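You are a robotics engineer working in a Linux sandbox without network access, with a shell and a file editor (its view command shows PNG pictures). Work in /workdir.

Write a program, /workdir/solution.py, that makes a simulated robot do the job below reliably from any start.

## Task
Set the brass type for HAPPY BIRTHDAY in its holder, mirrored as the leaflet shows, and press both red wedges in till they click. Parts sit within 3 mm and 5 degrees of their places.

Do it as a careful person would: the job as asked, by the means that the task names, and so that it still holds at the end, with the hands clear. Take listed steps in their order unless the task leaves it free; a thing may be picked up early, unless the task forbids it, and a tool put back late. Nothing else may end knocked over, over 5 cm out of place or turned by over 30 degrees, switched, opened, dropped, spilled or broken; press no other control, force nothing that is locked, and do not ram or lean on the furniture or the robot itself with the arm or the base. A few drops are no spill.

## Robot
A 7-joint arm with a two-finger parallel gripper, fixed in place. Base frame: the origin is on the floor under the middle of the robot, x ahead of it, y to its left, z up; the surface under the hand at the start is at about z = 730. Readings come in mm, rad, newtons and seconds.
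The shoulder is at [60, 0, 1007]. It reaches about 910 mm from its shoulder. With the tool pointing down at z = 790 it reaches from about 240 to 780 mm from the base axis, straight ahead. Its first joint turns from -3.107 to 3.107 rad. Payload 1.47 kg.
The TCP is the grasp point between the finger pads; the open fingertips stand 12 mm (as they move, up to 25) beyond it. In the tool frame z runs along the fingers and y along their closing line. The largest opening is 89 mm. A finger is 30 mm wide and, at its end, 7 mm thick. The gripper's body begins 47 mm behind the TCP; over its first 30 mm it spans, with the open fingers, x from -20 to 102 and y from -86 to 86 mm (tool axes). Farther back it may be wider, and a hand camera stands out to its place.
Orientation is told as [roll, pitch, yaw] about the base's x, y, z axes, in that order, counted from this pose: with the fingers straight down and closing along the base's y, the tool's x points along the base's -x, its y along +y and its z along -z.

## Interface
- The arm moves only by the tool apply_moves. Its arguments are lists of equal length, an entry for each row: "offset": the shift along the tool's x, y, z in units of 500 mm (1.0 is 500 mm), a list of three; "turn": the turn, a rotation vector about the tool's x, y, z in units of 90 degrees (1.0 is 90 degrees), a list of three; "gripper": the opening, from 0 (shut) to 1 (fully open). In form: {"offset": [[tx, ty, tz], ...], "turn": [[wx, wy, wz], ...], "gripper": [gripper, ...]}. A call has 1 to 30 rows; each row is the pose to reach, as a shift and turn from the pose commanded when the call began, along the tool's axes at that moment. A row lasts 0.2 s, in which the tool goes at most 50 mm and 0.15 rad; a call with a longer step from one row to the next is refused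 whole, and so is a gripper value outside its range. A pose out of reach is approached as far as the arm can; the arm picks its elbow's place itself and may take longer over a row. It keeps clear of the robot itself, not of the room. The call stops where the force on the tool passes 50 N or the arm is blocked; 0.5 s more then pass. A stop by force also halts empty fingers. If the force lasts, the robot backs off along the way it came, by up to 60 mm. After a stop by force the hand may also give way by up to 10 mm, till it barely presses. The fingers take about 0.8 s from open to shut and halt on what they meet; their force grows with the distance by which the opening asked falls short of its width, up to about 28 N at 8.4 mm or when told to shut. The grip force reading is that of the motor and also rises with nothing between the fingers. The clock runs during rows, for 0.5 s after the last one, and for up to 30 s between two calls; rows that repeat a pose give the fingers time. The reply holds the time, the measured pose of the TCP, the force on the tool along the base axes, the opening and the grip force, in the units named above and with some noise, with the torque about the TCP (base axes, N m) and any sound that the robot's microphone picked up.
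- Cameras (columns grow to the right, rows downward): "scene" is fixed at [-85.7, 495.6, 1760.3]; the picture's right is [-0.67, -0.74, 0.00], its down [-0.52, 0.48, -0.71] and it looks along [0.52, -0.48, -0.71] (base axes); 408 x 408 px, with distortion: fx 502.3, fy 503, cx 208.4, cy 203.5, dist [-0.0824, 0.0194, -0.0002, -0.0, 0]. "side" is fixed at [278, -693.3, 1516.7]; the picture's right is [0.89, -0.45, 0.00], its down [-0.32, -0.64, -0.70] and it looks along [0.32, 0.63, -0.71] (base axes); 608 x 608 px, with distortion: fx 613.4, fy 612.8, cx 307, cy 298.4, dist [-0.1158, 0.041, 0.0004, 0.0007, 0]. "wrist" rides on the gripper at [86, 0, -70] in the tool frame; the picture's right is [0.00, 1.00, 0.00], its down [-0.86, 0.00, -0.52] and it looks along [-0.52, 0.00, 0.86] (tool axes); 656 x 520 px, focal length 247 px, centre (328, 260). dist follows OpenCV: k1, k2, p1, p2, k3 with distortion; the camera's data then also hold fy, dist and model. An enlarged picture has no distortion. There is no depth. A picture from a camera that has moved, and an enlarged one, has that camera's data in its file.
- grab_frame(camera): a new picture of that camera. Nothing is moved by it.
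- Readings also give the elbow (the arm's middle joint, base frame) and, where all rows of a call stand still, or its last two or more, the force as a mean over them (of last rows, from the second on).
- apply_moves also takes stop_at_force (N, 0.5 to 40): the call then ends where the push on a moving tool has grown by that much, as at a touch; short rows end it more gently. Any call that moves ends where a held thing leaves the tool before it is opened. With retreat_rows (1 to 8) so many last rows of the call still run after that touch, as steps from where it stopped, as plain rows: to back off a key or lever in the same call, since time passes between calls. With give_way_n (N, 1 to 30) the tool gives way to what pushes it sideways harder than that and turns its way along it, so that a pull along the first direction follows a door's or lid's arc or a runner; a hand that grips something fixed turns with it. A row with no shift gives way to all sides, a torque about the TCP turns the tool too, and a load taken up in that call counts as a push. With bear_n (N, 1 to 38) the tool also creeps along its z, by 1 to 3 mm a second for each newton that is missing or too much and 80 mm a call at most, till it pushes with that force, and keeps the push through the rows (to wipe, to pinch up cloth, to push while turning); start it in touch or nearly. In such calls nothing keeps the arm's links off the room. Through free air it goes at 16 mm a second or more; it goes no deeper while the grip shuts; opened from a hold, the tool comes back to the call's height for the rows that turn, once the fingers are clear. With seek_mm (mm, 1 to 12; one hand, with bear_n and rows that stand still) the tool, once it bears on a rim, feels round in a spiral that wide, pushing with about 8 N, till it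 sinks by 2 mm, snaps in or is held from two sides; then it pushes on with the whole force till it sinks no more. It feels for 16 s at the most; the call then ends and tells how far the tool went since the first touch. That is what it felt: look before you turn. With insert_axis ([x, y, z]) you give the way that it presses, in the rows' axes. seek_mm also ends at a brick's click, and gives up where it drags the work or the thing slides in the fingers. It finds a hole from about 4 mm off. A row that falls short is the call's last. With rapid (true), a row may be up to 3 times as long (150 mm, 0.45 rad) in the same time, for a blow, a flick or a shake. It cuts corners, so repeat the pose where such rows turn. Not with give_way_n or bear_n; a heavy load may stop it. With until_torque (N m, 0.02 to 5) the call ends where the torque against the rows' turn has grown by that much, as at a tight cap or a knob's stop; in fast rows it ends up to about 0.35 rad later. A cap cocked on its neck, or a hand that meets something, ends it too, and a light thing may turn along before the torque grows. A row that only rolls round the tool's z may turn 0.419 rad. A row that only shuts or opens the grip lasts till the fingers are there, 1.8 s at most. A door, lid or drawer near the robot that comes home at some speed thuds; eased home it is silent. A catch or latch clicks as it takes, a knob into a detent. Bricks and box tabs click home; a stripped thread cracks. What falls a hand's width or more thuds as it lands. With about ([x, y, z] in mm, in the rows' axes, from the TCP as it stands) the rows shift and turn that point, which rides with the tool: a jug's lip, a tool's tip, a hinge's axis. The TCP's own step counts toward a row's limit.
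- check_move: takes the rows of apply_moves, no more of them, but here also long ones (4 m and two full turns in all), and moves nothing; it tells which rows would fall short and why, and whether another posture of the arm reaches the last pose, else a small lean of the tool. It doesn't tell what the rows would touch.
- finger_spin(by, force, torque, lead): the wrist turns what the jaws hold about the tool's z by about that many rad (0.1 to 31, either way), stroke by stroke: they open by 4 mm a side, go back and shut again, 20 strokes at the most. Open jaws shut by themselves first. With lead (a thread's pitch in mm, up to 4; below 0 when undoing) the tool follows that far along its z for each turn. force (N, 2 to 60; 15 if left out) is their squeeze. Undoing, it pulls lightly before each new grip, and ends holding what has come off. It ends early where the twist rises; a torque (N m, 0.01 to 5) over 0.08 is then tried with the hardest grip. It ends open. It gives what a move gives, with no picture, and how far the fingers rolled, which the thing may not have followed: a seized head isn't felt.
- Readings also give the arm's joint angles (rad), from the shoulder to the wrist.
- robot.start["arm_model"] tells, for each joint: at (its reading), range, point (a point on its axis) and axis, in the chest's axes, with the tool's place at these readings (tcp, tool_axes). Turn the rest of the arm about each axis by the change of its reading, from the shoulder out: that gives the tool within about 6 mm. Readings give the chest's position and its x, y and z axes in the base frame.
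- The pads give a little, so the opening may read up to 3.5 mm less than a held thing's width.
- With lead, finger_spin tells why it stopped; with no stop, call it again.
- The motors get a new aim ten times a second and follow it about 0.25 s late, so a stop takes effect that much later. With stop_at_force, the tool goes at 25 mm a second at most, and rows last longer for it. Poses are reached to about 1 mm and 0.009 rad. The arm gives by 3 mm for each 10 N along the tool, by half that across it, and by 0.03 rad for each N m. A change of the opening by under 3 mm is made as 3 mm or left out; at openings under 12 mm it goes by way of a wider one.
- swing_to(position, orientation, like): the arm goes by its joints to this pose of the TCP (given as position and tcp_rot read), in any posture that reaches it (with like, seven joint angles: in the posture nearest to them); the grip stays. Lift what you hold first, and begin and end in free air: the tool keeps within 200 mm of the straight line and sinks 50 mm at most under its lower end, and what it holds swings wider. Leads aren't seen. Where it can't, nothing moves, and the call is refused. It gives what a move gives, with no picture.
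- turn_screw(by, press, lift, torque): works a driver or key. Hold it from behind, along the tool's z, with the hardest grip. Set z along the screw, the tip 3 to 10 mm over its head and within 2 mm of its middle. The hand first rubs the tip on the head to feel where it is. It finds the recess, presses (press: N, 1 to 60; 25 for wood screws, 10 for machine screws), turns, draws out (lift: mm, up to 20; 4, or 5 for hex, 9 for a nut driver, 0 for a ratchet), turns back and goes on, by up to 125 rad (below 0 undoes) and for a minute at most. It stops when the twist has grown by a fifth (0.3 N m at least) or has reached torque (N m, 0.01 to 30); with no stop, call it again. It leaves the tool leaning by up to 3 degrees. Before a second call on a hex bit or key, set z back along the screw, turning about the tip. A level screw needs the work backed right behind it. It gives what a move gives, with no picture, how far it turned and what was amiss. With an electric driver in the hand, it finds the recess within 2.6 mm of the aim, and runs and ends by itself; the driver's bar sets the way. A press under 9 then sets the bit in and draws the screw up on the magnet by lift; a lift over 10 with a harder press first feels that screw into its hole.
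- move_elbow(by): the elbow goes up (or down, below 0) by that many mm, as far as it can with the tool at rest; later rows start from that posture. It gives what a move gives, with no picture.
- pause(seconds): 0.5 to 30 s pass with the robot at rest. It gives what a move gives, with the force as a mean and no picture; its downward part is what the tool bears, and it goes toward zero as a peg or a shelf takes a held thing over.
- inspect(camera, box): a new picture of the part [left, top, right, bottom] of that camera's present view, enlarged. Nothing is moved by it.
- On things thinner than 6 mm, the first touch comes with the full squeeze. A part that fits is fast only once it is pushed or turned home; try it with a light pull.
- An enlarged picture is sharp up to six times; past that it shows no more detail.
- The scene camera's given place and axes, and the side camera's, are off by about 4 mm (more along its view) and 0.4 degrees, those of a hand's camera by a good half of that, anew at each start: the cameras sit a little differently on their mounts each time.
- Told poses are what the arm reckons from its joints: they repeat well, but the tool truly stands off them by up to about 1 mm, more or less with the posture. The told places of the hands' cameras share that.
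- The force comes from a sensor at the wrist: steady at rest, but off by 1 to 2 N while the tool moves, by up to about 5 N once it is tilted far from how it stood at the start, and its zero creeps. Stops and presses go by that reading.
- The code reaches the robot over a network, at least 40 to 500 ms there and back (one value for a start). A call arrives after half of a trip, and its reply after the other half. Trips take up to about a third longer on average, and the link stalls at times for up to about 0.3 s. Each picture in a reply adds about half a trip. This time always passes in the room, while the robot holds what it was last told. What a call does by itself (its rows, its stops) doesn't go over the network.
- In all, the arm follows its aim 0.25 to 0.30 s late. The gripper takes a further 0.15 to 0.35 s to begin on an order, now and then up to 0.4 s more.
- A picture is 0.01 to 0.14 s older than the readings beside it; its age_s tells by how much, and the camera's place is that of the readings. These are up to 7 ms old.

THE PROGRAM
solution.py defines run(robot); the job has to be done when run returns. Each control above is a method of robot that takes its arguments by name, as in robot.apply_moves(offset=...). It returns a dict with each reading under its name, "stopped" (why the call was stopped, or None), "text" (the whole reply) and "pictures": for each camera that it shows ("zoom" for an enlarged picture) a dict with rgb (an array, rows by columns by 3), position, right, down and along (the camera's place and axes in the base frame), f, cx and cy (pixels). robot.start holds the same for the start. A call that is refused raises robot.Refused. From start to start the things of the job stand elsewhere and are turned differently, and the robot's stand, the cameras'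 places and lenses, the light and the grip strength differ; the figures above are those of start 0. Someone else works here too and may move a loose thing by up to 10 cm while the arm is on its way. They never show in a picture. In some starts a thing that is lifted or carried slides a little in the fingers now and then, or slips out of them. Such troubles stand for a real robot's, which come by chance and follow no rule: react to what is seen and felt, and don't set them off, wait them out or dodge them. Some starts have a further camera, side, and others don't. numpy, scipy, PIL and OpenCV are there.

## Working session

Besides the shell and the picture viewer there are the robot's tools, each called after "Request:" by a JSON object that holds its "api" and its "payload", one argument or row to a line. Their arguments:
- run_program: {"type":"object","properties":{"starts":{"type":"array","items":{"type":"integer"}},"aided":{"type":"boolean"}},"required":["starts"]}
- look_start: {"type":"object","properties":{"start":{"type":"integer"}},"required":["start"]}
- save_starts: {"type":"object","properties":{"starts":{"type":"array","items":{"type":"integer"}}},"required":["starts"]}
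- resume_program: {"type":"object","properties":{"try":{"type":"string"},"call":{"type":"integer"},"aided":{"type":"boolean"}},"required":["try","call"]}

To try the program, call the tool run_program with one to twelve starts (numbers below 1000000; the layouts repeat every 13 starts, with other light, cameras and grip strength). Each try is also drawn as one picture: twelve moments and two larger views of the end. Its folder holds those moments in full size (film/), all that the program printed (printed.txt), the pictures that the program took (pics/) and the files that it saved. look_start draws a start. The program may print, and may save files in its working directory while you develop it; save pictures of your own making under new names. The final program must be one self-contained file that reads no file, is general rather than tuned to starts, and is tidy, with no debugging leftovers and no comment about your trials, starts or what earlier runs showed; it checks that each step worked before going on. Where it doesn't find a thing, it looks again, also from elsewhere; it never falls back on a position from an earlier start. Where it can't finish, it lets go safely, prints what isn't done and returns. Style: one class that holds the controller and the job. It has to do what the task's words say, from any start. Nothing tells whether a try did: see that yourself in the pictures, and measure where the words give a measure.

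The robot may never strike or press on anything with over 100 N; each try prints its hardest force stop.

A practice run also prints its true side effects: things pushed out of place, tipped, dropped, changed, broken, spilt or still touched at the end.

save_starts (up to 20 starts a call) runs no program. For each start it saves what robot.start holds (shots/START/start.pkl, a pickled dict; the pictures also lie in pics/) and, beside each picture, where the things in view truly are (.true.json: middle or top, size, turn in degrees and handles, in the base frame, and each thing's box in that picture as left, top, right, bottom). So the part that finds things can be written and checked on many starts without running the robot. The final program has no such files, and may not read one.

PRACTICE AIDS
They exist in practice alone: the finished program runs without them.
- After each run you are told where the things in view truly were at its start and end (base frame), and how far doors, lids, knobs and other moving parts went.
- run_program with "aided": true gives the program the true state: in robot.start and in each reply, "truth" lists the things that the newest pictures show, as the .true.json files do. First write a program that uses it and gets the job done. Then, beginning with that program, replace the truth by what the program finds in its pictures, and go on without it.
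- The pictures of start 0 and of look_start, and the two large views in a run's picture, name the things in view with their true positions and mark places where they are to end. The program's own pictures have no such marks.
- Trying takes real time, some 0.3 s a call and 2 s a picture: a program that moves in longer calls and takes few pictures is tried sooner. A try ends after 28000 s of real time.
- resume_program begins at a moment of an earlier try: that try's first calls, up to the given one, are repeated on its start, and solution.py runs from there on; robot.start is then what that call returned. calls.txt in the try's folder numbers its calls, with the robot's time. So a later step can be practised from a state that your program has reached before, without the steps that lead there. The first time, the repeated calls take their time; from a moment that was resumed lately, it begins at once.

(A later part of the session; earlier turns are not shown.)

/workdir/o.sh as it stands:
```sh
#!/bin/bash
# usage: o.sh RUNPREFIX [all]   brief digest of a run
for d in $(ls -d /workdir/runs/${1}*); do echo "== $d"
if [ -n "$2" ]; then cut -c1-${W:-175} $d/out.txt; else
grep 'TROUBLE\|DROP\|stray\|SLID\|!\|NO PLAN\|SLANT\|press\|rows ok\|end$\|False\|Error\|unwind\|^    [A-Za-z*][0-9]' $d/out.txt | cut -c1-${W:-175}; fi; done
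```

```bash
cd /workdir && ./o.sh 039_start8 1 | tail -70; ls runs/039_start8
```

```text
    stray wedge [656.5 221.2 762.5] up[ 0.05 -0.55 -0.84] q0.48 L0.00 [ 6.8 12.5 10. ]
[1383 2023s] rows ok
[1391 2040s] round wedge [656.5 221.2 762.5] up[ 0.05 -0.55 -0.84] q0.48 L0.00 -> wedge [655.9 221.3 762.2] up[ 0.02 -0.54 -0.84] q0.52 L0.00
[1391 2040s] NO PLAN wedge [655.9 221.3 762.2] up[ 0.02 -0.54 -0.84] q0.52 L0.00
[1391 2040s] plan wedge [460.1 159.7 740.4] up[-0.  0.  1.] q0.62 L0.00 -> mat[460. 280. 740.] up[0. 0. 1.] merit 128 w14/22 tilt 0/0 tw 0.2/0.1 g[ 0.   0.  27.8] 0.4s
[1393 2052s]   hover d [-0.    0.23  0.34] 0.1deg q0.69 L0.00
[1395 2056s]   feel [-0.24 -0.09 -0.63] F [ 0.3 -0.2 -0.1]
[1399 2061s]   hold SLID [ 0.13 -0.02  0.11] 0.3 q0.58 L0.00 w14.0
[1399 2061s]   hold SLID [-1.45  0.25  1.78] -0.3 q0.68 L0.00 w14.0
[1401 2062s]   hold  [ 0.03 -0.42  0.03] 0.2 q0.70 L0.00 w14.0
[1404 2066s]   feel [0.19 0.08 1.55] F [ 0.4 -0.1  0.5]
[1406 2069s] NO PLAN wedge [655.9 221.3 762.2] up[ 0.02 -0.54 -0.84] q0.52 L0.00
[1406 2069s] NO PLAN wedge [460.1 240.1 740.1] up[ 0. -0.  1.] q0.62 L0.00
[1406 2069s] NO PLAN wedge [655.9 221.3 762.2] up[ 0.02 -0.54 -0.84] q0.52 L0.00
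[1414 2100s] round wedge [460.1 240.1 740.1] up[ 0. -0.  1.] q0.62 L0.00 -> wedge [461.2 240.8 740.1] up[ 0. -0.  1.] q0.69 L0.00
[1414 2100s] NO PLAN wedge [655.9 221.3 762.2] up[ 0.02 -0.54 -0.84] q0.52 L0.00
[1414 2100s] NO PLAN wedge [461.2 240.8 740.1] up[ 0. -0.  1.] q0.69 L0.00
[1414 2100s] NO PLAN wedge [655.9 221.3 762.2] up[ 0.02 -0.54 -0.84] q0.52 L0.00
[1414 2100s] TROUBLE RuntimeError('no wedge is to be had') []
[1414 2100s]   unwind [ 0.26  0.24  0.42  2.18 -0.49  0.84 -1.07]
[1452 2138s] survey 4 holder [635.48 144.33 757.5 ] -1.5718 board [670.85 145.15 735.  ] leaf (array([814.19, 177.09, 730.5 ]), array([0.44, 0.  , 0.9 ])) 27s ###############.
    w0.67 w0.47 K0.89 E0.86
    stray wedge [656.3 221.6 762.5] up[ 0.05 -0.55 -0.83] q0.47 L0.00 [ 6.8 12.5 10. ]
[1456 2145s] rows ok
[1465 2163s] round wedge [656.3 221.6 762.5] up[ 0.05 -0.55 -0.83] q0.47 L0.00 -> wedge [655.8 221.3 761.8] up[ 0.02 -0.55 -0.84] q0.58 L0.00
[1465 2163s] NO PLAN wedge [655.8 221.3 761.8] up[ 0.02 -0.55 -0.84] q0.58 L0.00
[1465 2163s] NO PLAN wedge [655.8 221.3 761.8] up[ 0.02 -0.55 -0.84] q0.58 L0.00
[1465 2163s] plan wedge [461.3 241.3 740.5] up[0. 0. 1.] q0.67 L0.00 -> mat[460. 240. 741.] up[0. 0. 1.] merit 128 w14/22 tilt 0/0 tw 0.0/0.0 g[ 0.   0.  27.8] 0.4s
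[1468 2180s]   hover d [-0.07 -0.37  0.26] 1.2deg q0.69 L0.00
[1470 2184s]   feel [ 0.39 -0.75  0.02] F [ 0.3 -0.1  0.1]
[1474 2188s]   hold  [ 0.37 -0.1   0.32] 0.4 q0.57 L0.00 w14.0
[1477 2191s]   feel [0.77 0.34 3.26] F [ 0.4 -0.3  0.3]
[1479 2194s] NO PLAN wedge [655.8 221.3 761.8] up[ 0.02 -0.55 -0.84] q0.58 L0.00
[1479 2194s] NO PLAN wedge [655.8 221.3 761.8] up[ 0.02 -0.55 -0.84] q0.58 L0.00
[1479 2194s] NO PLAN wedge [460.7 240.3 740.1] up[0. 0. 1.] q0.67 L0.00
[1487 2225s] round wedge [460.7 240.3 740.1] up[0. 0. 1.] q0.67 L0.00 -> wedge [460.4 240.1 740. ] up[0.01 0.   1.  ] q0.69 L0.00
[1487 2225s] NO PLAN wedge [655.8 221.3 761.8] up[ 0.02 -0.55 -0.84] q0.58 L0.00
[1487 2225s] NO PLAN wedge [655.8 221.3 761.8] up[ 0.02 -0.55 -0.84] q0.58 L0.00
[1487 2225s] NO PLAN wedge [460.4 240.1 740.1] up[-0. -0.  1.] q0.69 L0.00
[1487 2225s] TROUBLE RuntimeError('no wedge is to be had') []
[1487 2225s]   unwind [ 0.46  0.23  0.22  2.19 -0.43  0.82 -1.11]
[1524 2262s] survey 4 holder [635.58 144.22 757.33] -1.5713 board [670.46 144.94 734.83] leaf (array([814.04, 177.23, 730.33]), array([0.44, 0.  , 0.9 ])) 28s ###############.
    w0.62 w0.30 K0.91 E0.87
    stray wedge [656.4 221.7 757.3] up[-0.  0.  1.] q0.30 L0.00 [ 6.8 12.5 10. ]
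[1528 2270s] rows ok
[1536 2287s] round wedge [656.4 221.7 757.3] up[-0.  0.  1.] q0.30 L0.00 -> wedge [703.1 220.1 809.1] up[ 0.1   0.68 -0.73] q0.37 L0.00
[1536 2287s] TROUBLE RuntimeError('a part is not where it was') ['look_round', 'look_round']
[1536 2287s]   unwind [-0.18  0.58  0.65  1.79 -0.68  0.72 -2.32]
[1557 2307s]   unwind [-1.07 -0.24  1.86  2.15 -0.27  0.58  1.04]
[1576 2322s] survey 4 holder [635.66 144.29 757.66] -1.5715 board [670.82 144.57 735.16] leaf (array([813.96, 176.92, 730.66]), array([0.44, 0.  , 0.9 ])) 31s ###############.
    w0.65 w0.47 K0.89 E0.93
    stray wedge [656.4 221.5 763.7] up[ 0.07 -0.51 -0.85] q0.47 L0.00 [ 6.8 12.5 10. ]
[1580 2330s] rows ok
[1588 2346s] round wedge [656.4 221.5 763.7] up[ 0.07 -0.51 -0.85] q0.47 L0.00 -> wedge [655.9 221.4 761.8] up[ 0.01 -0.55 -0.84] q0.53 L0.00
[1588 2346s] NO PLAN wedge [655.9 221.4 761.8] up[ 0.01 -0.55 -0.84] q0.53 L0.00
[1588 2346s] NO PLAN wedge [655.9 221.4 761.8] up[ 0.01 -0.55 -0.84] q0.53 L0.00
[1588 2346s] plan wedge [460.9 240.5 740.7] up[ 0. -0.  1.] q0.65 L0.00 -> mat[460. 240. 741.] up[0. 0. 1.] merit 128 w14/22 tilt 0/0 tw 0.0/0.0 g[ 0.   0.  27.8] 0.5s
[1590 2364s]   hover d [-0.09 -0.09  0.23] 0.9deg q0.70 L0.00
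[1592 2368s]   feel [-0.16  0.25 -0.01] F [-0.1 -0.7  0. ]
[1596 2372s]   hold  [0.23 0.13 0.2 ] 0.5 q0.65 L0.00 w14.0
[1599 2376s]   feel [0.02 0.47 3.43] F [-0.4 -0.4  0.6]
[1601 2378s] NO PLAN wedge [655.9 221.4 761.8] up[ 0.01 -0.55 -0.84] q0.53 L0.00
[1601 2378s] NO PLAN wedge [655.9 221.4 761.8] up[ 0.01 -0.55 -0.84] q0.53 L0.00
[1601 2378s] NO PLAN wedge [460.1 240.5 740.2] up[ 0. -0.  1.] q0.65 L0.00
[1609 2409s] round wedge [460.1 240.5 740.2] up[ 0. -0.  1.] q0.65 L0.00 -> wedge [459.5 240.2 740.2] up[0. 0. 1.] q0.69 L0.00
[1609 2409s] NO PLAN wedge [655.9 221.4 761.8] up[ 0.01 -0.55 -0.84] q0.53 L0.00
[1609 2409s] NO PLAN wedge [655.9 221.4 761.8] up[ 0.01 -0.55 -0.84] q0.53 L0.00
[1609 2409s] NO PLAN wedge [459.5 240.2 740.2] up[0. 0. 1.] q0.69 L0.00
[1609 2409s] TROUBLE RuntimeError('no wedge is to be had') []
[1610 2424s] MB 329 cpu 406 end
bench.pkl
calls.txt
drop1.jpg
drop2.jpg
drop3.jpg
drop4.jpg
drop5.jpg
drop6.jpg
drop7.jpg
drop9.jpg
film
film.png
moves.txt
out.txt
pics
printed.txt
rec.pkl
sheet0.jpg
sheet1.jpg
sheet2.jpg
sheet3.jpg
sheet4.jpg
sheet5.jpg
sheet6.jpg
solution.py
states.pkl
```

```bash
cd /workdir && cat src/a_head.py
```

```text
"""Sets the brass type for HAPPY BIRTHDAY in its holder and locks both rows with the red wedges.

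Lengths are in mm and poses are 4x4 matrices in the base frame. In a part's own frame x runs along
its row, y points to the head of its letter and z to its face. The holder's frame has the same axes
as the parts that are set in it, and lies in the middle of its rim.
"""
import itertools
from types import SimpleNamespace as Record

import cv2
import numpy as np
from scipy.spatial.transform import Rotation

ROWS = ("*HAPPY*", "BIRTHDAY")
WEDGE = "wedge"

# Body width and mirrored outline (in 0.1 mm, counters after the bars) of each kind of type.
GLYPHS = {
    "*": (27.2, "111,0 42,18 78,78 18,42 0,111 -18,42 -78,78 -42,18 -111,0 -42,-18 -78,-78 -18,-42 "
                "0,-111 18,-42 78,-78 42,-18"),
    "A": (21.5, "-20,102 -85,-83 -100,-89 -100,-102 -17,-102 -17,-89 -37,-84 -21,-37 49,-37 64,-84 "
                "43,-88 43,-102 100,-102 100,-89 86,-83 22,102 | 13,65 41,-15 -14,-15"),
    "B": (19.5, "89,102 -24,102 -49,96 -68,83 -76,67 -76,42 -66,24 -46,8 -78,-7 -89,-28 -89,-58 "
                "-73,-85 -57,-94 -27,-102 89,-102 89,-88 65,-83 65,84 89,89 | 19,-5 19,-82 -15,-82 "
                "-37,-69 -41,-45 -37,-18 -20,-5 | 18,82 18,17 -15,17 -27,34 -27,67 -11,82"),
    "D": (20.7, "96,102 -17,102 -51,92 -74,75 -92,40 -97,-2 -92,-40 -67,-82 -41,-97 -17,-102 96,-102 "
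                "96,-89 73,-83 73,84 96,89 | 25,82 25,-81 -13,-81 -32,-69 -42,-49 -46,-14 -46,30 "
                "-36,57 -23,72 -6,82"),
    "E": (17.9, "82,102 -72,102 -72,50 -55,50 -51,82 15,82 15,13 -28,13 -32,33 -48,33 -48,-29 -33,-29 "
                "-27,-8 15,-8 15,-81 -59,-81 -67,-44 -83,-44 -79,-102 82,-102 82,-88 60,-83 60,84 82,89"),
    "H": (20.9, "-97,102 -97,89 -76,84 -76,-84 -97,-89 -97,-102 -11,-102 -11,-89 -32,-84 -32,-7 32,-7 "
                "32,-84 11,-89 11,-102 97,-102 97,-89 76,-84 76,84 97,89 97,102 11,102 11,89 32,84 "
                "32,13 -32,13 -32,84 -11,89 -11,102"),
    "I": (12.0, "-53,102 -53,89 -27,84 -27,-84 -53,-89 -53,-102 53,-102 53,-89 27,-84 27,84 53,89 53,102"),
    "K": (21.5, "-83,102 -83,90 -61,83 -10,27 -84,-84 -98,-88 -98,-102 -41,-102 21,-7 34,-20 34,-84 "
                "11,-89 11,-102 98,-102 98,-89 76,-84 76,84 98,89 98,102 13,102 13,89 34,84 34,9 "
                "-37,85 -24,89 -24,102"),
    "P": (18.3, "85,102 -32,102 -60,91 -78,73 -85,50 -83,17 -64,-10 -43,-21 12,-22 12,-84 -20,-89 "
                "-20,-102 83,-102 83,-89 61,-84 61,84 85,89 | 12,82 12,-3 -19,0 -34,20 -34,61 -26,75 "
                "-11,82"),
    "R": (19.9, "92,102 -5,102 -32,96 -51,83 -62,59 -62,28 -55,8 -32,-15 -73,-82 -92,-89 -92,-102 "
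                "-36,-102 11,-16 29,-16 29,-84 9,-89 9,-102 92,-102 92,-89 72,-84 72,84 92,89 | -6,81 "
                "28,81 28,4 0,4 -17,17 -21,48 -16,72"),
    "T": (19.0, "-89,102 -89,44 -73,44 -68,81 -22,81 -22,-84 -50,-89 -50,-102 50,-102 50,-89 22,-84 "
                "22,81 68,81 73,44 89,44 89,102"),
    "Y": (20.4, "97,102 2,102 2,89 24,84 -15,8 -53,84 -32,89 -32,102 -97,102 -97,89 -77,83 -25,-22 "
                "-25,-84 -54,-89 -54,-102 49,-102 49,-89 21,-84 21,-24 76,83 97,89"),
}
TYPE_HALF_DEPTH, TYPE_HALF_HEIGHT, RELIEF = 12.5, 10.3, 2.6
WEDGE_LEVELS = ((-10, 3.85, 11.5), (-3.1, 6.85, 12.5), (9, 6.85, 12.5), (10, 5.85, 11.5))

# Sizes and colours of the things on the bench; their places come from the pictures.
TABLE_GUESS = 730.0
BOARD_HALF = np.array([330.0, 125.0, 4.5])
HOLDER_HALF = np.array([95.0, 43.2, 9.0])
CHANNEL_HALF, CHANNEL_DEPTH, ROW_OFFSET = (85.0, 13.15), 10.0, 22.15
LEAFLET_HALF_WIDTH, LEAFLET_HEIGHT, LEAFLET_LEAN = 210.0, 300.0, 25.0
WOOD_MINUS_MAT = np.array([0.35, -0.09], np.float32)

FULL_OPENING = 89.0
HOVER = 55.0
FREE = (3, 3, 3, 0.2, 0.2, 0.2)  # The doubt in shift and turn about a part that may lie in any way.
# Skews and rolls, in degrees, of the grips for a part that the fingers cannot take squarely.
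SLANTS = [(skew, 0) for skew in (15, -15, 30, -30, 45)] + [(0, roll) for roll in range(-40, 41, 8) if roll]

UP = np.array([0.0, 0.0, 1.0])
DOWNWARD = np.diag([-1.0, 1.0, -1.0])
CORNERS = np.array(list(itertools.product((-1.0, 1.0), repeat=3)))
QUARTER_TURNS = Rotation.create_group("O").as_matrix().round()
BENCH_GRID = np.array([[(x, y, 0.0) for y in range(-800, 800, 4)] for x in range(100, 1000, 4)])


def unit(v):
    return v / np.maximum(np.linalg.norm(v, axis=-1, keepdims=True), 1e-9)


def ramp(x, zero, one):
    """Rises from 0 to 1 between two values."""
    return np.clip((x - zero) / (one - zero), 0, 1)


def rot(vector):
    return Rotation.from_rotvec(vector).as_matrix()


def spin(axis, degrees):
    return rot(np.eye(3)[axis] * np.radians(degrees))


def rotvec(R):
    return Rotation.from_matrix(R).as_rotvec()


def pose(R=np.eye(3), p=(0, 0, 0)):
    T = np.eye(4)
    T[:3, :3], T[:3, 3] = R, p
    return T


def shifted(T, by):
    return pose(T[:3, :3], T[:3, 3] + by)


def inv(T):
    return pose(T[:3, :3].T, -T[:3, :3].T @ T[:3, 3])


def moved(T, points):
    return np.asarray(points, float) @ T[:3, :3].T + T[:3, 3]


def attitude(yaw, tilt=0.0):
    """Tool axes; at yaw 180 the camera is on the far side, and a positive tilt lifts that side."""
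    return spin(2, yaw) @ spin(1, tilt) @ DOWNWARD


def difference(A, B):
    """The distance and the angle in degrees between two poses."""
    return np.linalg.norm(A[:3, 3] - B[:3, 3]), np.degrees(np.linalg.norm(rotvec(A[:3, :3].T @ B[:3, :3])))


def turn_between(a, b):
    axis = np.cross(a, b)
    return rot(unit(axis) * np.arctan2(np.linalg.norm(axis), a @ b))


def box(low, high):
    """A box as the matrix that maps CORNERS to its corners."""
    return pose(np.diag(np.abs(np.subtract(high, low)) / 2), np.add(high, low) / 2)


def gaps(movers, obstacles, shifts=np.zeros((1, 3))):
    """The least distance between two sets of boxes for each shift of the first, by separating axes."""
    a, b = np.broadcast_arrays(movers[:, None, :3, :3].swapaxes(2, 3), obstacles[None, :, :3, :3].swapaxes(2, 3))
    edges = np.concatenate([a, b], 2).reshape(-1, 6, 3)
    across = np.cross(edges[:, :3, None], edges[:, None, 3:]).reshape(-1, 9, 3) + 1e-6
    axes = unit(np.concatenate([edges, across], 1))
    extent = np.abs(axes @ edges.swapaxes(1, 2)).sum(2)
    apart = axes @ (movers[:, None, :3, 3] - obstacles[None, :, :3, 3]).reshape(-1, 3, 1)
    nominal = (np.abs(apart[..., 0]) - extent).max(1)
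    near = nominal <= max(nominal.min(), np.linalg.norm(shifts, axis=1).max() + 20)
    return (np.abs(apart[near] + axes[near] @ shifts.T) - extent[near, :, None]).max(1).min(0)


def fingertip(opening):
    """How far the fingers reach beyond the TCP."""
    return np.sqrt(55 ** 2 - (opening / 2 - 9.035) ** 2) - 30.04


def fingers(narrow, wide):
    """The space that the fingers sweep between two openings, as boxes in the tool frame."""
    tip, inner, outer = fingertip(narrow), narrow / 2, wide / 2
    links = ((15.2, 7, -25, tip), (8, 14, -25, tip - 8.5), (14, 50, -70, -25))
    return np.array([box((-x, side * inner, back), (x, side * (outer + thickness), front))
                     for x, thickness, back, front in links for side in (1, -1)])


def hand(narrow, wide):
    """The fingers, the gripper's body, the camera with its bracket, and the wrist."""
    camera = pose(spin(1, -31), (91, 0, -82.7)) @ box((-13, -15, -13), (13, 15, 13))
    rest = [box((-37, -52, -150), (37, 52, -47)), box((0, -15, -105), (85, 15, -78)),
            box((-57, -25, -120), (-34, 25, -82)), box((-48, -48, -290), (48, 48, -150))]
    return np.concatenate([fingers(narrow, wide), [camera], rest])


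def solid(levels):
    """A convex body from its rectangular sections (z, half x, half y); its top is the last face."""
    points = np.array([(a * x, b * y, z) for z, x, y in levels for a, b in ((1, 1), (-1, 1), (-1, -1), (1, -1))])
    top = len(points) - 4
    sides = [(k + i, k + (i + 1) % 4, k + 4 + (i + 1) % 4, k + 4 + i) for k in range(0, top, 4) for i in range(4)]
    faces = np.array([(3, 2, 1, 0)] + sides + [range(top, top + 4)])
    owner = {(face[i], face[(i + 1) % 4]): k for k, face in enumerate(faces) for i in range(4)}
    edges = np.array([edge for edge in owner if edge[0] < edge[1]])
    left, right = np.array([(owner[a, b], owner[b, a]) for a, b in edges]).T
    normals = unit(np.cross(points[faces[:, 2]] - points[faces[:, 0]], points[faces[:, 3]] - points[faces[:, 1]]))
    return Record(points=points, faces=faces, edges=edges, left=left, right=right, normals=normals)


def new_part(label, T, half=None):
    """A wedge, a piece of type, or (label None) a piece of type that has not been read yet."""
    if label == WEDGE:
        body = solid(WEDGE_LEVELS)
    else:
        x, y, z = half if label is None else (GLYPHS[label][0] / 2, TYPE_HALF_DEPTH, TYPE_HALF_HEIGHT)
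        body = solid([(-z, x - 1, y - 1), (1 - z, x, y), (z, x, y)])
    half = body.points.max(0)
    return Record(label=label, pose=T, body=body, half=half, hull=box(-half, half + UP * RELIEF * (label != WEDGE)),
                  paint="red" if label == WEDGE else "brass", score=0.0, likeness=None,
                  flat=False, staged=False, studied=False)


def outlines(label):
    """The closed outlines of a letter as it shows on the face of its type."""
    return [np.array([p.split(",") for p in ring.split()], float) / 10 for ring in GLYPHS[label][1].split("|")]


def pieces(segments, length):
    """Cuts line segments into pieces of about the given length."""
    cuts = [np.linspace(a, b, max(1, round(np.linalg.norm(np.subtract(b, a)) / length)) + 1) for a, b in segments]
    return np.array([pair for cut in cuts for pair in zip(cut[:-1], cut[1:])]).reshape(-1, 2, 3)


def rim(half_x, half_y):
    """The four sides of a rectangle."""
    ring = np.array([(half_x, half_y, 0), (-half_x, half_y, 0), (-half_x, -half_y, 0), (half_x, -half_y, 0)])
    return list(zip(ring, np.roll(ring, -1, 0)))


def silhouette(shape, eye, face_shows=True, least=0.0):
    """The edges that bound a body as seen from a point, and how squarely each face is seen."""
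    facing = (unit(eye - shape.points[shape.faces[:, 0]]) * shape.normals).sum(1)
    facing[-1] = facing[-1] if face_shows else -1
    segments, left, right = shape.points[shape.edges], facing[shape.left], facing[shape.right]
    return np.r_[segments[(left > least) & (right <= 0)], segments[(right > least) & (left <= 0), ::-1]], facing


def project(view, points):
    """The pixels at which a picture shows points."""
    local = (points - view.pose[:3, 3]) @ view.pose[:3, :3]
    return view.centre + view.f * local[..., :2] / np.maximum(local[..., 2:], 1)


def to_map(shares):
    """Packs values from 0 to 1 into bytes."""
    return (255 * shares + 0.5).astype(np.uint8)


def sample(image, pixels):
    """An image's values at pixels, interpolated; those of a packed map run from 0 to 1."""
    grid = pixels.reshape(len(pixels), -1, 2).astype(np.float32)
    values = cv2.remap(image, grid, None, cv2.INTER_LINEAR, borderMode=cv2.BORDER_REPLICATE)
    return values.reshape(pixels.shape[:-1]) / np.float32(255 if image.dtype == np.uint8 else 1)


def blank(image, view, boxes, margin=1.5):
    """Zeroes the part of a picture that boxes cover."""
    for B in boxes:
        corners = moved(B, CORNERS * (1 + margin / np.linalg.norm(B[:3, :3], axis=0)))
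        if moved(inv(view.pose), corners)[:, 2].max() > 20:
            pixels = project(view, corners).clip(-30000, 30000).round().astype(np.int32)
            cv2.fillConvexPoly(image, cv2.convexHull(pixels), 0)
    return image


def chroma(rgb):
    """Log ratios of red and blue to green, which neither shade nor exposure change."""
    logs = np.log(cv2.GaussianBlur(rgb.astype(np.float32), (0, 0), 0.8) + 4)
    return logs[..., [0, 2]] - logs[..., 1:2]
```

```bash
cd /workdir && cat src/b_arm.py src/c_eye.py
```

```text
class Typesetter:
    """The controller and the job. A step that fails raises RuntimeError and is tried afresh."""

    def __init__(self, robot):
        self.robot, self.reading = robot, robot.start
        self.aim, self.opening = self.measured(), FULL_OPENING
        self.arm = {name: np.array(value) for name, value in robot.start["arm_model"].items()}
        self.chest = pose(np.array(robot.start["chest axes"]).T, robot.start["chest position"])
        self.shoulder = moved(self.chest, self.arm["point"][0])
        self.mount = pose(spin(1, -31.1) @ spin(2, 90), (85.7, 0, -70.2))
        self.rng = np.random.default_rng(0)
        self.stencils = {label: self.stencil(label) for label in GLYPHS}
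        self.wood = self.board = self.holder = self.leaflet = None
        self.bench = self.spots = None
        self.parts, self.held, self.grip = [], None, None
        self.intent, self.shunned = pose(), []
        self.rows = [self.lay_out(text, y) for text, y in zip(ROWS, (ROW_OFFSET, -ROW_OFFSET))]
        self.slots = [slot for row in self.rows for slot in row[:-1]] + [row[-1] for row in self.rows]
        self.current = self.slots[0]

    # ---------------------------------------------------------------- the arm

    def measured(self):
        """The tool's pose by the last reading."""
        R = Rotation.from_euler("xyz", self.reading["tcp_rot"]).as_matrix()
        return pose(R @ DOWNWARD, self.reading["position"])

    def forward(self, q):
        """The tool's pose, and the joints' places and axes, at given joint angles."""
        T, points, axes = self.chest, [], []
        turns = rot(self.arm["axis"] * (q - self.arm["at"])[:, None])
        for R, point, axis in zip(turns, self.arm["point"], self.arm["axis"]):
            points.append(moved(T, point))
            axes.append(T[:3, :3] @ axis)
            T = T @ pose(R, point - R @ point)
        return T @ pose(self.arm["tool_axes"].T, self.arm["tcp"]), np.array(points), np.array(axes)

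    def bearing(self, p):
        return np.arctan2(p[1] - self.shoulder[1], p[0] - self.shoulder[0])

    def rest_attitude(self, p, z):
        """The tool's axes with the last joint at about the middle of its range."""
        return turn_between(-UP, z) @ attitude(180 + np.degrees(self.bearing(p)))

    def twist(self, T):
        """How far a pose winds the last joint from its middle."""
        R = self.rest_attitude(T[:3, 3], T[:3, 2]).T @ T[:3, :3]
        return np.arctan2(R[1, 0], R[0, 0])

    def posture(self, T):
        """Joint angles that reach a pose with the elbow up and the wrist in the clear, or None."""
        q = np.array([self.bearing(T[:3, 3]), 0.5, 0, 1.7, 0, 0.9, self.twist(T)])
        low, high = self.arm["range"].T + [[0.1], [-0.1]]
        low[3:6], high[4], weight = (0.5, -1.9, 0.15), 1.9, np.array([1, 1, 0.2, 1, 1, 1, 1])
        for _ in range(30):
            tool, points, axes = self.forward(q)
            error = np.r_[(T[:3, 3] - tool[:3, 3]) / 300, rotvec(T[:3, :3] @ tool[:3, :3].T)]
            if np.abs(error).max() < 2e-3:
                return q if points[5, 2] > TABLE_GUESS + 120 and abs(q[2]) < 0.6 else None
            J = np.r_[np.cross(axes, tool[:3, 3] - points).T / 300, axes.T] * weight
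            step = weight * (J.T @ np.linalg.solve(J @ J.T + 1e-3 * np.eye(6), error))
            q = np.clip(q + step / max(1, np.abs(step).max() / 0.4), low, high)
        return None

    def reaches(self, *poses):
        return all(self.posture(T) is not None for T in poses)

    def line(self, A, B, step=40.0):
        """Poses along the straight way from A to B that never wind the wrist past its stop."""
        a, b = self.twist(A), self.twist(B)
        lean = np.arccos(np.clip(A[:3, 2] @ B[:3, 2], -1, 1))
        angle = np.hypot(abs(b - a - self.bearing(B[:3, 3]) + self.bearing(A[:3, 3])), lean) + 0.3 * lean
        count = int(np.ceil(max(difference(A, B)[0] / step, angle * 340 / step, 1)))
        path = []
        for s in np.arange(1, count + 1) / count:
            p, z = (1 - s) * A[:3, 3] + s * B[:3, 3], unit((1 - s) * A[:3, 2] + s * B[:3, 2])
            path.append(pose(self.rest_attitude(p, z) @ rot(UP * ((1 - s) * a + s * b)), p))
        return path

    def follow(self, path, opening=None, **options):
        """Runs through poses, one a row; tells whether the last one was reached."""
        self.opening = self.opening if opening is None else opening
        for first in range(0, len(path), 30):
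            rows = [inv(self.aim) @ T for T in path[first:first + 30]]
            self.reading = self.robot.apply_moves(offset=[(T[:3, 3] / 500).tolist() for T in rows],
                                                  turn=[(rotvec(T[:3, :3]) / (np.pi / 2)).tolist() for T in rows],
                                                  gripper=[float(min(self.opening / FULL_OPENING, 1))] * len(rows),
                                                  **options)
            self.aim = path[first:first + 30][-1]
            distance, angle = difference(self.aim, self.measured())
            if self.reading["stopped"] or distance > 4 or angle > 2.5:
                self.aim = self.measured()
                return False
        return True

    def move(self, path, opening=None):
        """Runs through poses in free air, and fails if the arm does not get there."""
        if not self.follow(path + path[-1:], opening):
            raise RuntimeError(f"the arm stopped on its way ({self.reading['stopped']})")

    def feel(self, goal, force=8.0):
        """Goes straight to a pose, slowly at the end, unless it meets something; tells how far it fell short."""
        way = difference(self.aim, goal)[0]
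        near = shifted(goal, (self.aim - goal)[:3, 3] * min(1, 6 / max(way, 1)))
        approach = self.line(self.aim, near, 20) if way > 6 else []
        self.follow(approach + self.line(near, goal, 2) + [goal], stop_at_force=force)
        return difference(self.measured(), goal)[0]

    def set_opening(self, opening):
        self.follow([self.aim] * 2, opening)

    def swing(self, T):
        """Goes to a pose by the joints, into the usual posture."""
        orientation = Rotation.from_matrix(T[:3, :3] @ DOWNWARD).as_euler("xyz")
        self.reading = self.robot.swing_to(position=T[:3, 3].tolist(), orientation=orientation.tolist(),
                                           like=self.posture(T).tolist())
        self.aim = T

    def unwind(self):
        """Draws the hand up and in, and takes the arm by its joints to its usual posture."""
        raised = shifted(self.aim, UP * np.clip(TABLE_GUESS + 250 - self.aim[2, 3], 0, 80))
        p = self.shoulder + 440 * unit((self.aim[:3, 3] - self.shoulder) * (1, 1, 0)) - 30 * UP
        clear = pose(self.rest_attitude(p, -UP), p)
        self.follow(self.line(self.aim, raised) + self.line(raised, pose(raised[:3, :3], p)))
        self.swing(clear)

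    def mend_posture(self):
        """Undoes the drift of the elbow and of the wrist that long moves bring about."""
        q = np.array(self.reading["joint angles"])
        sideways = unit(np.cross(UP, self.forward(q)[1][5] - self.shoulder))
        if abs(q[2]) > 1.4 or abs(q[4]) > 2 or q[5] < 0:
            self.unwind()
        elif abs(sideways @ (self.reading["elbow"] - self.shoulder)) > 50:
            self.reading = self.robot.move_elbow(by=300)

    def travel(self, goal, opening=None):
        """Goes to a pose by the shortest way that keeps the hand and its load clear of everything."""
        if self.held is None:
            self.mend_posture()
            movers = hand(*sorted((self.reading["width"], self.opening if opening is None else opening)))
        else:
            movers = np.r_[hand(self.reading["width"], self.reading["width"]), [inv(self.grip) @ self.held.hull]]
        obstacles = self.obstacles(self.held)

        def room(T):
            return gaps(T @ movers, obstacles)[0]

        def way_out(T, back, up, inward):
            stops = [T, T @ pose(p=-UP * back)] if back else [T]
            T = stops[-1]
            outward = (T[:3, 3] - self.shoulder) * (1, 1, 0)
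            if inward < 200:
                return stops + [shifted(T, up * UP - inward * unit(outward))] if up else stops
            p = T[:3, 3] + up * UP - outward + 500 * unit(outward)
            return stops + [pose(self.rest_attitude(p, -UP) @ rot(UP * self.twist(T)), p)]

        needed, doubtful = min(room(self.aim), room(goal), 15) - 1, []
        detours = ((0, 0, 0), (0, 15, 0), (0, 50, 0), (0, 30, 70), (150, 0, 0), (0, 120, 120), (0, 100, 200),
                   (150, 50, 200))
        for first, last in sorted(itertools.product(detours, repeat=2), key=np.sum):
            stops = way_out(self.aim, *first) + way_out(goal, *last)[::-1]
            legs = list(zip(stops, stops[1:]))
            if all(room(T) > needed for leg in legs for T in self.line(*leg, 14)):
                path = [T for leg in legs for T in self.line(*leg) + [leg[1]]]
                if self.reaches(*path[::3]):
                    return self.move(path[:-1], opening)
                doubtful.append(path)
        if not doubtful:
            raise RuntimeError("no clear way")
        return self.move(doubtful[-1][:-1], opening)
    # ---------------------------------------------------------------- the hand camera

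    def picture(self, window=None):
        """A picture of the hand camera, or of a window of it enlarged, placed by the tool's pose."""
        if window is None:
            shot = self.robot.grab_frame(camera="wrist")["pictures"]["wrist"]
        else:
            shot = self.robot.inspect(camera="wrist", box=[int(edge) for edge in window])["pictures"]["zoom"]
        return self.view_of(shot)

    def view_of(self, shot):
        return self.new_view(shot["rgb"], shot["f"], np.array([shot["cx"], shot["cy"]]) - 0.5)

    def new_view(self, rgb, f, centre):
        """A picture with its camera's data, and with a map of the pixels that can be trusted."""
        clear = np.pad(np.full(np.subtract(rgb.shape[:2], 2), 255, np.uint8), 1)
        return Record(rgb=rgb, pose=self.measured() @ self.mount, f=f, centre=centre, clear=clear)

    def mask(self, view):
        """Strikes out the part of a picture that the hand hides."""
        view.clear[max(0, int(view.centre[1] + 0.68 * view.f)):] = 0
        blank(view.clear, view, self.measured() @ fingers(self.reading["width"], self.reading["width"]), 0.5)
        return view

    def close_up(self, points):
        """An enlarged picture that holds the given points."""
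        whole = self.view_of(self.robot.start["pictures"]["wrist"])
        pixels, size = project(whole, points), np.array(whole.rgb.shape[1::-1])
        low, high = pixels.min(0).clip(0, size - 40), pixels.max(0).clip(40, size)
        return self.mask(self.picture(np.r_[low, high]))

    def mosaic(self, zoom=2.9):
        """The camera's view, enlarged, and sharp wherever it shows brass or red on the bench."""
        plain = self.mask(self.picture())
        paint = self.painted(self.classify(plain))
        rgb = cv2.resize(plain.rgb[:430], None, fx=zoom, fy=zoom)
        view = self.new_view(rgb, plain.f * zoom, (plain.centre + 0.5) * zoom - 0.5)
        for left, top in itertools.product((0, 215, 430), (0, 160, 260)):
            if paint[top + 70 * (top > 160):top + 170, left:left + 226].sum() > 25:
                tile = self.picture((left, top, left + 226, top + 170))
                scale = view.f / tile.f
                warp = np.c_[np.eye(2) * scale, view.centre - scale * tile.centre]
                sharp = cv2.warpAffine(tile.rgb, warp, rgb.shape[1::-1])
                inside = cv2.warpAffine(np.full(tile.rgb.shape[:2], 255, np.uint8), warp, rgb.shape[1::-1]) == 255
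                gain = np.median(rgb[inside][::50] / (sharp[inside][::50] + 0.5), 0)
                rgb[inside] = np.clip(sharp[inside] * gain, 0, 255)
        return self.mask(view)

    def eye_at(self, eye, R):
        """The tool's pose with the given axes that puts the camera at a point."""
        return pose(R, eye - R @ self.mount[:3, 3])

    def calibrate(self):
        """Finds how the camera sits on its mount from the outlines of the open fingers."""
        edges = np.array([((15.1, 52, 8), (15.1, 52, 2)), ((-9, 45, 12), (9, 45, 12)),
                          ((-16, 45, -22), (-16, 45, 6))])
        edges = pieces(np.r_[edges, edges[:, ::-1] * (1, -1, 1)], 4)
        for aside in (0, 120, -120):
            self.travel(self.board @ pose(attitude(270, 14), (aside, -120, 135)), FULL_OPENING)
            views = [self.classify(self.picture((left, 285, left + 170, 420))) for left in (100, 386)]
            fit = self.align(self.measured(), views, lambda T, view: [(view.light, edges, True)],
                             (6, 4, 2, 1, 0.5, 0.5), (4, 4, 4, 0.015, 0.015, 0.015))
            if fit.match > 0.7:
                self.mount = inv(fit.pose) @ views[0].pose
                return
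        raise RuntimeError("the camera does not show the fingers where they belong")
```

```bash
cd /workdir && cat src/d_fit.py
```

```text
    # ---------------------------------------------------------------- fitting models to pictures

    def classify(self, view):
        """Turns a picture into the maps that the fits work on; colours count relative to the board's wood."""
        redder, bluer = cv2.split(chroma(view.rgb) - self.wood)
        return Record(pose=view.pose, f=view.f, centre=view.centre, clear=view.clear,
                      light=cv2.GaussianBlur(view.rgb.sum(2, np.uint16), (0, 0), 0.7),
                      brass=to_map(ramp(-bluer, 0.14, 0.4)), red=to_map(ramp(redder + 0.7 * bluer, 0.22, 0.5)),
                      grey=to_map(ramp(bluer - redder, 0.05, 0.4)), warm=to_map(ramp(redder, -0.3, -0.05)))

    def align(self, T, views, marks, reaches, freedom, axes=np.eye(3), drift=0.01):
        """Moves a model until its edges lie on the edges in the pictures.

        marks(T, view) lists (map, segments in the model's frame, sided); a sided edge has the
        higher values on its left. freedom holds the expected errors of shift and turn along the
        given axes and of stretch, drift that of each picture's own place. The result holds the
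        pose, the stretch, each picture's drift in pixels and the share of the edges that match.
        """
        start, x = T, np.zeros(9 + 2 * len(views))
        stiffness = 1 / np.r_[freedom, np.zeros(9 - len(freedom)), np.full(2 * len(views), drift)].clip(1e-5) ** 2
        scales = [view.f / ((T[:3, 3] - view.pose[:3, 3]) @ view.pose[:3, 2]) for view in views]
        match = 0.0
        for reach in reaches:
            rows = []
            for k, (view, scale) in enumerate(zip(views, scales)):
                for image, segments, sided in marks(T, view):
                    if not len(segments):
                        continue
                    local = segments * (1 + x[6:9])
                    ends = project(view, moved(T, local)) + x[9 + 2 * k:11 + 2 * k] * scale
                    normal, miss, weight, found = self.find_edges(view, image, ends, reach * scale, sided)
                    middle = moved(T, local.mean(1))
                    ray = moved(inv(view.pose), middle)
                    pull = np.c_[normal, -(normal * ray[:, :2]).sum(1) / ray[:, 2]] @ view.pose[:3, :3].T
                    pull *= view.f / scale / ray[:, 2:]
                    slide = np.zeros((len(pull), 2 * len(views)))
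                    slide[:, 2 * k:2 * k + 2] = normal
                    rows.append(np.c_[pull @ axes, np.cross(middle - T[:3, 3], pull) @ axes,
                                      pull @ T[:3, :3] * segments.mean(1), slide, miss / scale, weight / scale, found])
            if not rows:
                break
            table = np.concatenate(rows)
            J, (miss, weight, found) = table[:, :-3], table[:, -3:].T
            step = np.zeros_like(x)
            for tolerance in np.maximum(reach / np.arange(1, 7), 0.25):
                trust = 4 * weight * found / (1 + ((miss - J @ step) / tolerance) ** 2) ** 2
                step = np.linalg.solve(J.T @ (J * trust[:, None]) + np.diag(stiffness),
                                       J.T @ (trust * miss) - stiffness * x)
            x += step
            T = pose(rot(axes @ x[3:6]) @ start[:3, :3], start[:3, 3] + axes @ x[:3])
            match = (weight * found * np.exp(-((miss - J @ step) / 0.5) ** 2)).sum() / max(weight.sum(), 30)
        return Record(pose=T, stretch=1 + x[6:9], drifts=x[9:].reshape(-1, 2) * np.c_[scales], match=match)

    @staticmethod
    def find_edges(view, image, ends, reach, sided):
        """For each line piece: its normal, the way to the best edge, its length and the edge's strength."""
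        along = ends[:, 1] - ends[:, 0]
        normal = unit(along[:, ::-1] * [1, -1])
        offsets = np.arange(-np.ceil(reach) - 2, np.ceil(reach) + 2.1, 0.5)
        spots = ends[:, :1] + along[:, None] * np.linspace(0.15, 0.85, 5)[:, None]
        profile = sample(image, spots[:, :, None] + normal[:, None, None] * offsets[:, None]).mean(1)
        rise = (profile[:, 4:] - profile[:, :-4]) / np.maximum(profile.mean(1, keepdims=True), 0.5)
        rise, offsets = rise if sided else np.abs(rise), offsets[2:-2]
        peak = np.argmax(rise * np.exp(-0.5 * (offsets / reach) ** 2), 1).clip(1, len(offsets) - 2)
        before, best, after = (rise[np.arange(len(rise)), peak + k] for k in (-1, 0, 1))
        miss = offsets[peak] + 0.25 * np.clip((before - after) / np.minimum(before - 2 * best + after, -1e-6), -2, 2)
        length = np.linalg.norm(along, axis=1) * (sample(view.clear, spots).min(1) > 0.99)
        return normal, miss, length, ramp(best, 0.03, 0.25)

    @staticmethod
    def part_marks(part, body=True):
        """The edges of a part that can show: its painted outline, its creases and its letter."""
        shape = part.body
        segments = shape.points[shape.edges]
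        long = np.linalg.norm(segments[:, 1] - segments[:, 0], axis=1) > 8
        letter = np.zeros((0, 2, 3))
        if part.label in GLYPHS:
            rings = [np.c_[ring, np.full(len(ring), part.half[2] + RELIEF)] for ring in outlines(part.label)]
            letter = pieces([pair for ring in rings for pair in zip(ring, np.roll(ring, -1, 0))], 5)

        def marks(T, view):
            eye = moved(inv(T), view.pose[:3, 3])
            found = [(view.light, letter, True)] if unit(eye - part.half * UP)[2] > 0.25 else []
            if body:
                border, facing = silhouette(shape, eye, part.label == WEDGE, 0 if part.label == WEDGE else 0.25)
                creases = (np.minimum(facing[shape.left], facing[shape.right]) > 0.3) & long
                found += [(getattr(view, part.paint), pieces(border, 7), True),
                          (view.light, pieces(segments[creases], 7), False)]
            return found
        return marks

    def crop(self, view, place, paint):
        """The evidence for an unknown part near a place, summed along the rows of pixels.

        It is 1 on paint, -1 off it and 0 on what is known. The dark faces of the set type count as
        background, so that a part on top of them shows.
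        """
        zoom = 2 * ((place - view.pose[:3, 3]) @ view.pose[:3, 2]) / view.f
        warp = np.c_[np.eye(2) * zoom, 100 - zoom * project(view, place)]
        clear, painted = (cv2.warpAffine(image, warp, (200, 200)) for image in (view.clear, getattr(view, paint)))
        crop = Record(pose=view.pose, f=view.f * zoom, centre=warp @ np.r_[view.centre, 1], clear=clear)
        faces = [self.holder @ slot.place @ box((*-slot.part.half[:2], slot.part.half[2]), slot.part.half + UP)
                 for slot in self.slots if slot.filled and slot.part.paint == "brass"]
        plain = (painted / np.float32(127.5) - 1) * self.on_bench(crop)
        unknown = blank(plain.copy(), crop, self.hulls())
        evidence = cv2.GaussianBlur(np.where(blank(np.ones_like(plain), crop, faces, 0), unknown, plain), (0, 0), 1)
        crop.sums = np.cumsum(evidence, 1) - evidence / 2
        return crop

    def search(self, place, crops, paint, flat, storey):
        """Evolves poses near a place, a storey above the ground, until a body best covers the unexplained paint."""
        part = new_part(WEDGE if paint == "red" else None, pose(), (10, TYPE_HALF_DEPTH, TYPE_HALF_HEIGHT))
        shape, rng, count = part.body, self.rng, 900
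        loops = np.eye(len(shape.faces))[shape.right] - np.eye(len(shape.faces))[shape.left]
        spots = np.linspace(0.125, 0.875, 4, dtype=np.float32)[:, None]

        def rate(centre, R, width):
            points = (shape.points * np.c_[width, np.ones((len(R), 2))][:, None]) @ R.transpose(0, 2, 1)
            if flat:
                centre[:, 2] = self.level(centre) + storey - points[..., 2].min(1)
            points += centre[:, None]
            covered = area = 0
            for crop in crops:
                pixels = project(crop, points).astype(np.float32)
                a, b = pixels[:, shape.edges[:, 0]], pixels[:, shape.edges[:, 1]]
                drop = (b - a)[..., 1] / 4
                size = np.maximum(((a + b)[..., 0] / 2 * drop) @ loops, 0)
                sums = sample(crop.sums, a[:, :, None] + (b - a)[:, :, None] * spots).mean(2)
                covered, area = covered + (size > 0) * ((sums * drop) @ loops), area + size
            total = covered.sum(1)
            if paint == "brass":
                total -= 1.5 * covered[:, -1] + 0.5 * area[:, -1]
            sunk = np.maximum(self.level(points, 2) + storey - points[..., 2] - 1, 0)
            return total / len(crops) - 3 * (sunk ** 2).sum(1)

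        centre = place + rng.normal(size=(count, 3)) * [7, 7, 5]
        centre[::2, 2] += self.level(centre[::2], -5) + storey + 12 - place[2]
        R = rot(UP * rng.uniform(0, 7, (count, 1))) @ rng.choice(QUARTER_TURNS, count) if flat else \
            Rotation.from_quat(rng.normal(size=(count, 4))).as_matrix()
        width = np.ones(count)
        scores = rate(centre, R, width)
        generations = [(50, 16, 1)] * 2 + [(24, 24, 0.7)] * 3 + [(10, 40, 0.4)] * 4 + [(4, 70, 0.2)] * 5
        for parents, children, size in generations:
            chosen = np.repeat(np.argsort(-scores)[:parents], children)
            change = rng.normal(size=(len(chosen), 7)) * size * (rng.random((len(chosen), 7)) < 0.6)
            swapped = rng.random(len(chosen)) < 0.2
            change[::children], swapped[::children] = 0, False
            centre = centre[chosen] + 3 * change[:, :3]
            R = rot(0.15 * change[:, 3:6] * (UP if flat else 1)) @ R[chosen]
            R[swapped] = R[swapped] @ rng.choice(QUARTER_TURNS, swapped.sum())
            width = np.clip(width[chosen] + 0.2 * change[:, 6] * (paint == "brass"), 0.58, 1.38)
            scores = rate(centre, R, width)
            best = scores.reshape(parents, children).argmax(1) + np.arange(parents) * children
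            centre, R, width, scores = centre[best], R[best], width[best], scores[best]
        best = scores.argmax()
        return new_part(part.label, pose(R[best], centre[best]), part.half * [width[best], 1, 1])

    @staticmethod
    def face_picture(view, T, height, half, image=None):
        """The plane at a height of the model's frame, drawn at two pixels a mm."""
        x, y = np.meshgrid(np.arange(-half, half + 0.1, 0.5), np.arange(-half, half + 0.1, 0.5))
        plane = moved(T, np.dstack([x, y, np.full_like(x, height)]))
        return sample(view.light if image is None else image, project(view, plane))

    @staticmethod
    def stencil(label):
        """A letter as face_picture would draw it."""
        image = np.zeros((47 * 8, 47 * 8), np.uint8)
        cv2.fillPoly(image, [(ring * 16 + 187.5).round().astype(np.int32) for ring in outlines(label)], 255)
        margin = max(0, 23 - int(GLYPHS[label][0]))
        image = cv2.resize(image.astype(np.float32), (47, 47), interpolation=cv2.INTER_AREA)
        return cv2.GaussianBlur(image, (0, 0), 0.6)[:, margin:47 - margin]

    @staticmethod
    def facing(view, T):
        """How squarely a picture shows the face of a part at T."""
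        return unit(view.pose[:3, 3] - T[:3, 3]) @ T[:3, 2]

    def readings(self, block, views):
        """The likeliest letters on any side of an unread block, as parts."""
        guesses = []
        for turn in QUARTER_TURNS:
            side = block.pose @ pose(turn)
            height = np.abs(turn[:, 2]) @ block.half + RELIEF
            for view in sorted(views, key=lambda v: -self.facing(v, side))[:2]:
                if self.facing(view, side) < 0.35 \
                        or self.face_picture(view, side, height - RELIEF, 5, view.brass).mean() > 0.9:
                    continue
                for angle in (-10, 0, 10):
                    T = side @ pose(spin(2, angle))
                    picture = self.face_picture(view, T, height, 18)
                    for label, stencil in self.stencils.items():
                        _, score, _, corner = cv2.minMaxLoc(cv2.matchTemplate(picture, stencil, cv2.TM_CCOEFF_NORMED))
                        middle = (corner + (np.array(stencil.shape[::-1]) - 1) / 2) / 2 - 18
                        guesses.append((score, label, T @ pose(p=(*middle, height - RELIEF - TYPE_HALF_HEIGHT))))
        best = {label: T for score, label, T in sorted(guesses, key=lambda guess: guess[0]) if score > 0.5}
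        ranked = sorted(best, key=lambda label: -max(guess[0] for guess in guesses if guess[1] == label))
        return [new_part(label, best[label]) for label in ranked[:3]]

    def refine(self, part, views, reaches, freedom, axes=np.eye(3), body=True):
        """Fits a part's edges and scores the outcome from 0 to 1."""
        stretch = [0.1 * (part.label is None)] * 3 if len(views) > 1 else []
        fit = self.align(part.pose, views, self.part_marks(part, body), reaches, list(freedom) + stretch, axes,
                         0.4 if len(views) > 1 else 0.01)
        part = new_part(part.label, fit.pose, part.half * fit.stretch)
        part.score = fit.match
        if part.label in GLYPHS:
            likeness = []
            for view, drift in zip(views, fit.drifts):
                if self.facing(view, part.pose) > 0.35:
                    view = Record(pose=view.pose, f=view.f, centre=view.centre + drift, light=view.light)
                    picture = self.face_picture(view, part.pose, part.half[2] + RELIEF, 11.5)
                    stencil = self.stencils[part.label]
                    margin = (47 - stencil.shape[1]) // 2
                    picture = picture[:, margin:47 - margin]
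                    likeness.append(cv2.matchTemplate(picture, stencil, cv2.TM_CCOEFF_NORMED).max())
            part.likeness = np.mean(sorted(likeness)[-2:]) if likeness else None
        return part

    def best_twin(self, part, views, freedom, margin=0.0):
        """Tries the turns under which a part looks nearly the same; one of them has to win by the margin."""
        turns = {WEDGE: ((0, 180), (0, 90), (0, -90)), "H": ((2, 180),), "*": ((2, 45), (2, 90), (2, -45))}
        twins = [self.refine(new_part(part.label, part.pose @ pose(spin(*turn))), views, (2.5, 1.5, 1, 0.7), freedom)
                 for turn in turns.get(part.label, ())]
        return max([part] + twins, key=lambda twin: twin.score + (twin.likeness or 0) + margin * (twin is part)
                   + 0.3 * (self.levelled(twin) is not None))

    def recognise(self, place, views, paint, storey=0.0):
        """Finds the pose of the part near a place, and its letter if that shows."""
        views = [view for view in views if self.sees(view, place)] or views
        crops = [self.crop(view, place, paint) for view in views]
        blocks = [self.refine(self.search(place, crops, paint, flat, storey), views, (2, 1.2, 0.8), FREE)
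                  for flat in (True, False)]
        if blocks[1].score > blocks[0].score + 0.06:
            blocks.reverse()
        least = np.clip(blocks[0].score - 0.1, 0.45, 0.78)
        for block in blocks if paint == "brass" else ():
            read = [self.best_twin(self.refine(guess, views, (2.5, 1.5, 1, 0.7, 0.7), FREE), views, FREE)
                    for guess in self.readings(block, views)]
            read = [guess for guess in read if (guess.likeness or 0) > 0.7 and guess.score > least]
            if read:
                return self.settle(max(read, key=lambda guess: guess.likeness + guess.score))
        return self.settle(self.best_twin(blocks[0], views, FREE))

    def levelled(self, part):
        """The exact pose of a part that plainly rests on one of its sides, else None."""
        axis = np.abs(part.pose[2, :3]).argmax()
        up = part.pose[:3, axis] * np.sign(part.pose[2, axis])
        depths = np.array([0, CHANNEL_DEPTH, 2 * HOLDER_HALF[2], 2 * HOLDER_HALF[2] + 2 * BOARD_HALF[2]])
        floors = self.holder[2, 3] - depths
        if part.label != WEDGE and part.pose[2, 2] < -0.7:
            floors = np.r_[floors, floors + RELIEF]
        drop = min(floors + part.half[axis] - part.pose[2, 3], key=abs)
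        if up[2] < np.cos(np.radians(6)) or abs(drop) > 2.5:
            return None
        return pose(turn_between(up, UP) @ part.pose[:3, :3], part.pose[:3, 3] + UP * drop)

    def settle(self, part):
        """Notes whether a part rests on one of its sides, and if so makes its pose exact."""
        levelled = self.levelled(part)
        if levelled is not None:
            part.pose = levelled
        part.flat = levelled is not None
        return part

    @staticmethod
    def sees(view, point):
        """Whether a point is in a picture and not behind the hand."""
        return sample(view.clear, project(view, point + CORNERS * 5)[None]).mean() > 0.7

    def level(self, points, inset=0.0):
        """The height of the mat, the board, the holder or the set type under points."""
        def over(T, half, middle=(0, 0)):
            return (np.abs((points - T[:3, 3]) @ T[:3, :2] - middle) < half).all(-1)

        height = self.board[2, 3] + BOARD_HALF[2] * (2 * over(self.board, BOARD_HALF[:2] - inset) - 1)
        height += 2 * HOLDER_HALF[2] * over(self.holder, HOLDER_HALF[:2] - inset)
        for row in self.rows:
            y, half = row[0].place[1, 3], sum(slot.part.half[0] for slot in row if slot.filled)
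            height -= CHANNEL_DEPTH * over(self.holder, np.add(CHANNEL_HALF, inset), (0, y))
            on_type = over(self.holder, (half - inset, TYPE_HALF_DEPTH - inset), (CHANNEL_HALF[0] - half, y))
            height += (2 * TYPE_HALF_HEIGHT + RELIEF) * on_type
        return height
```

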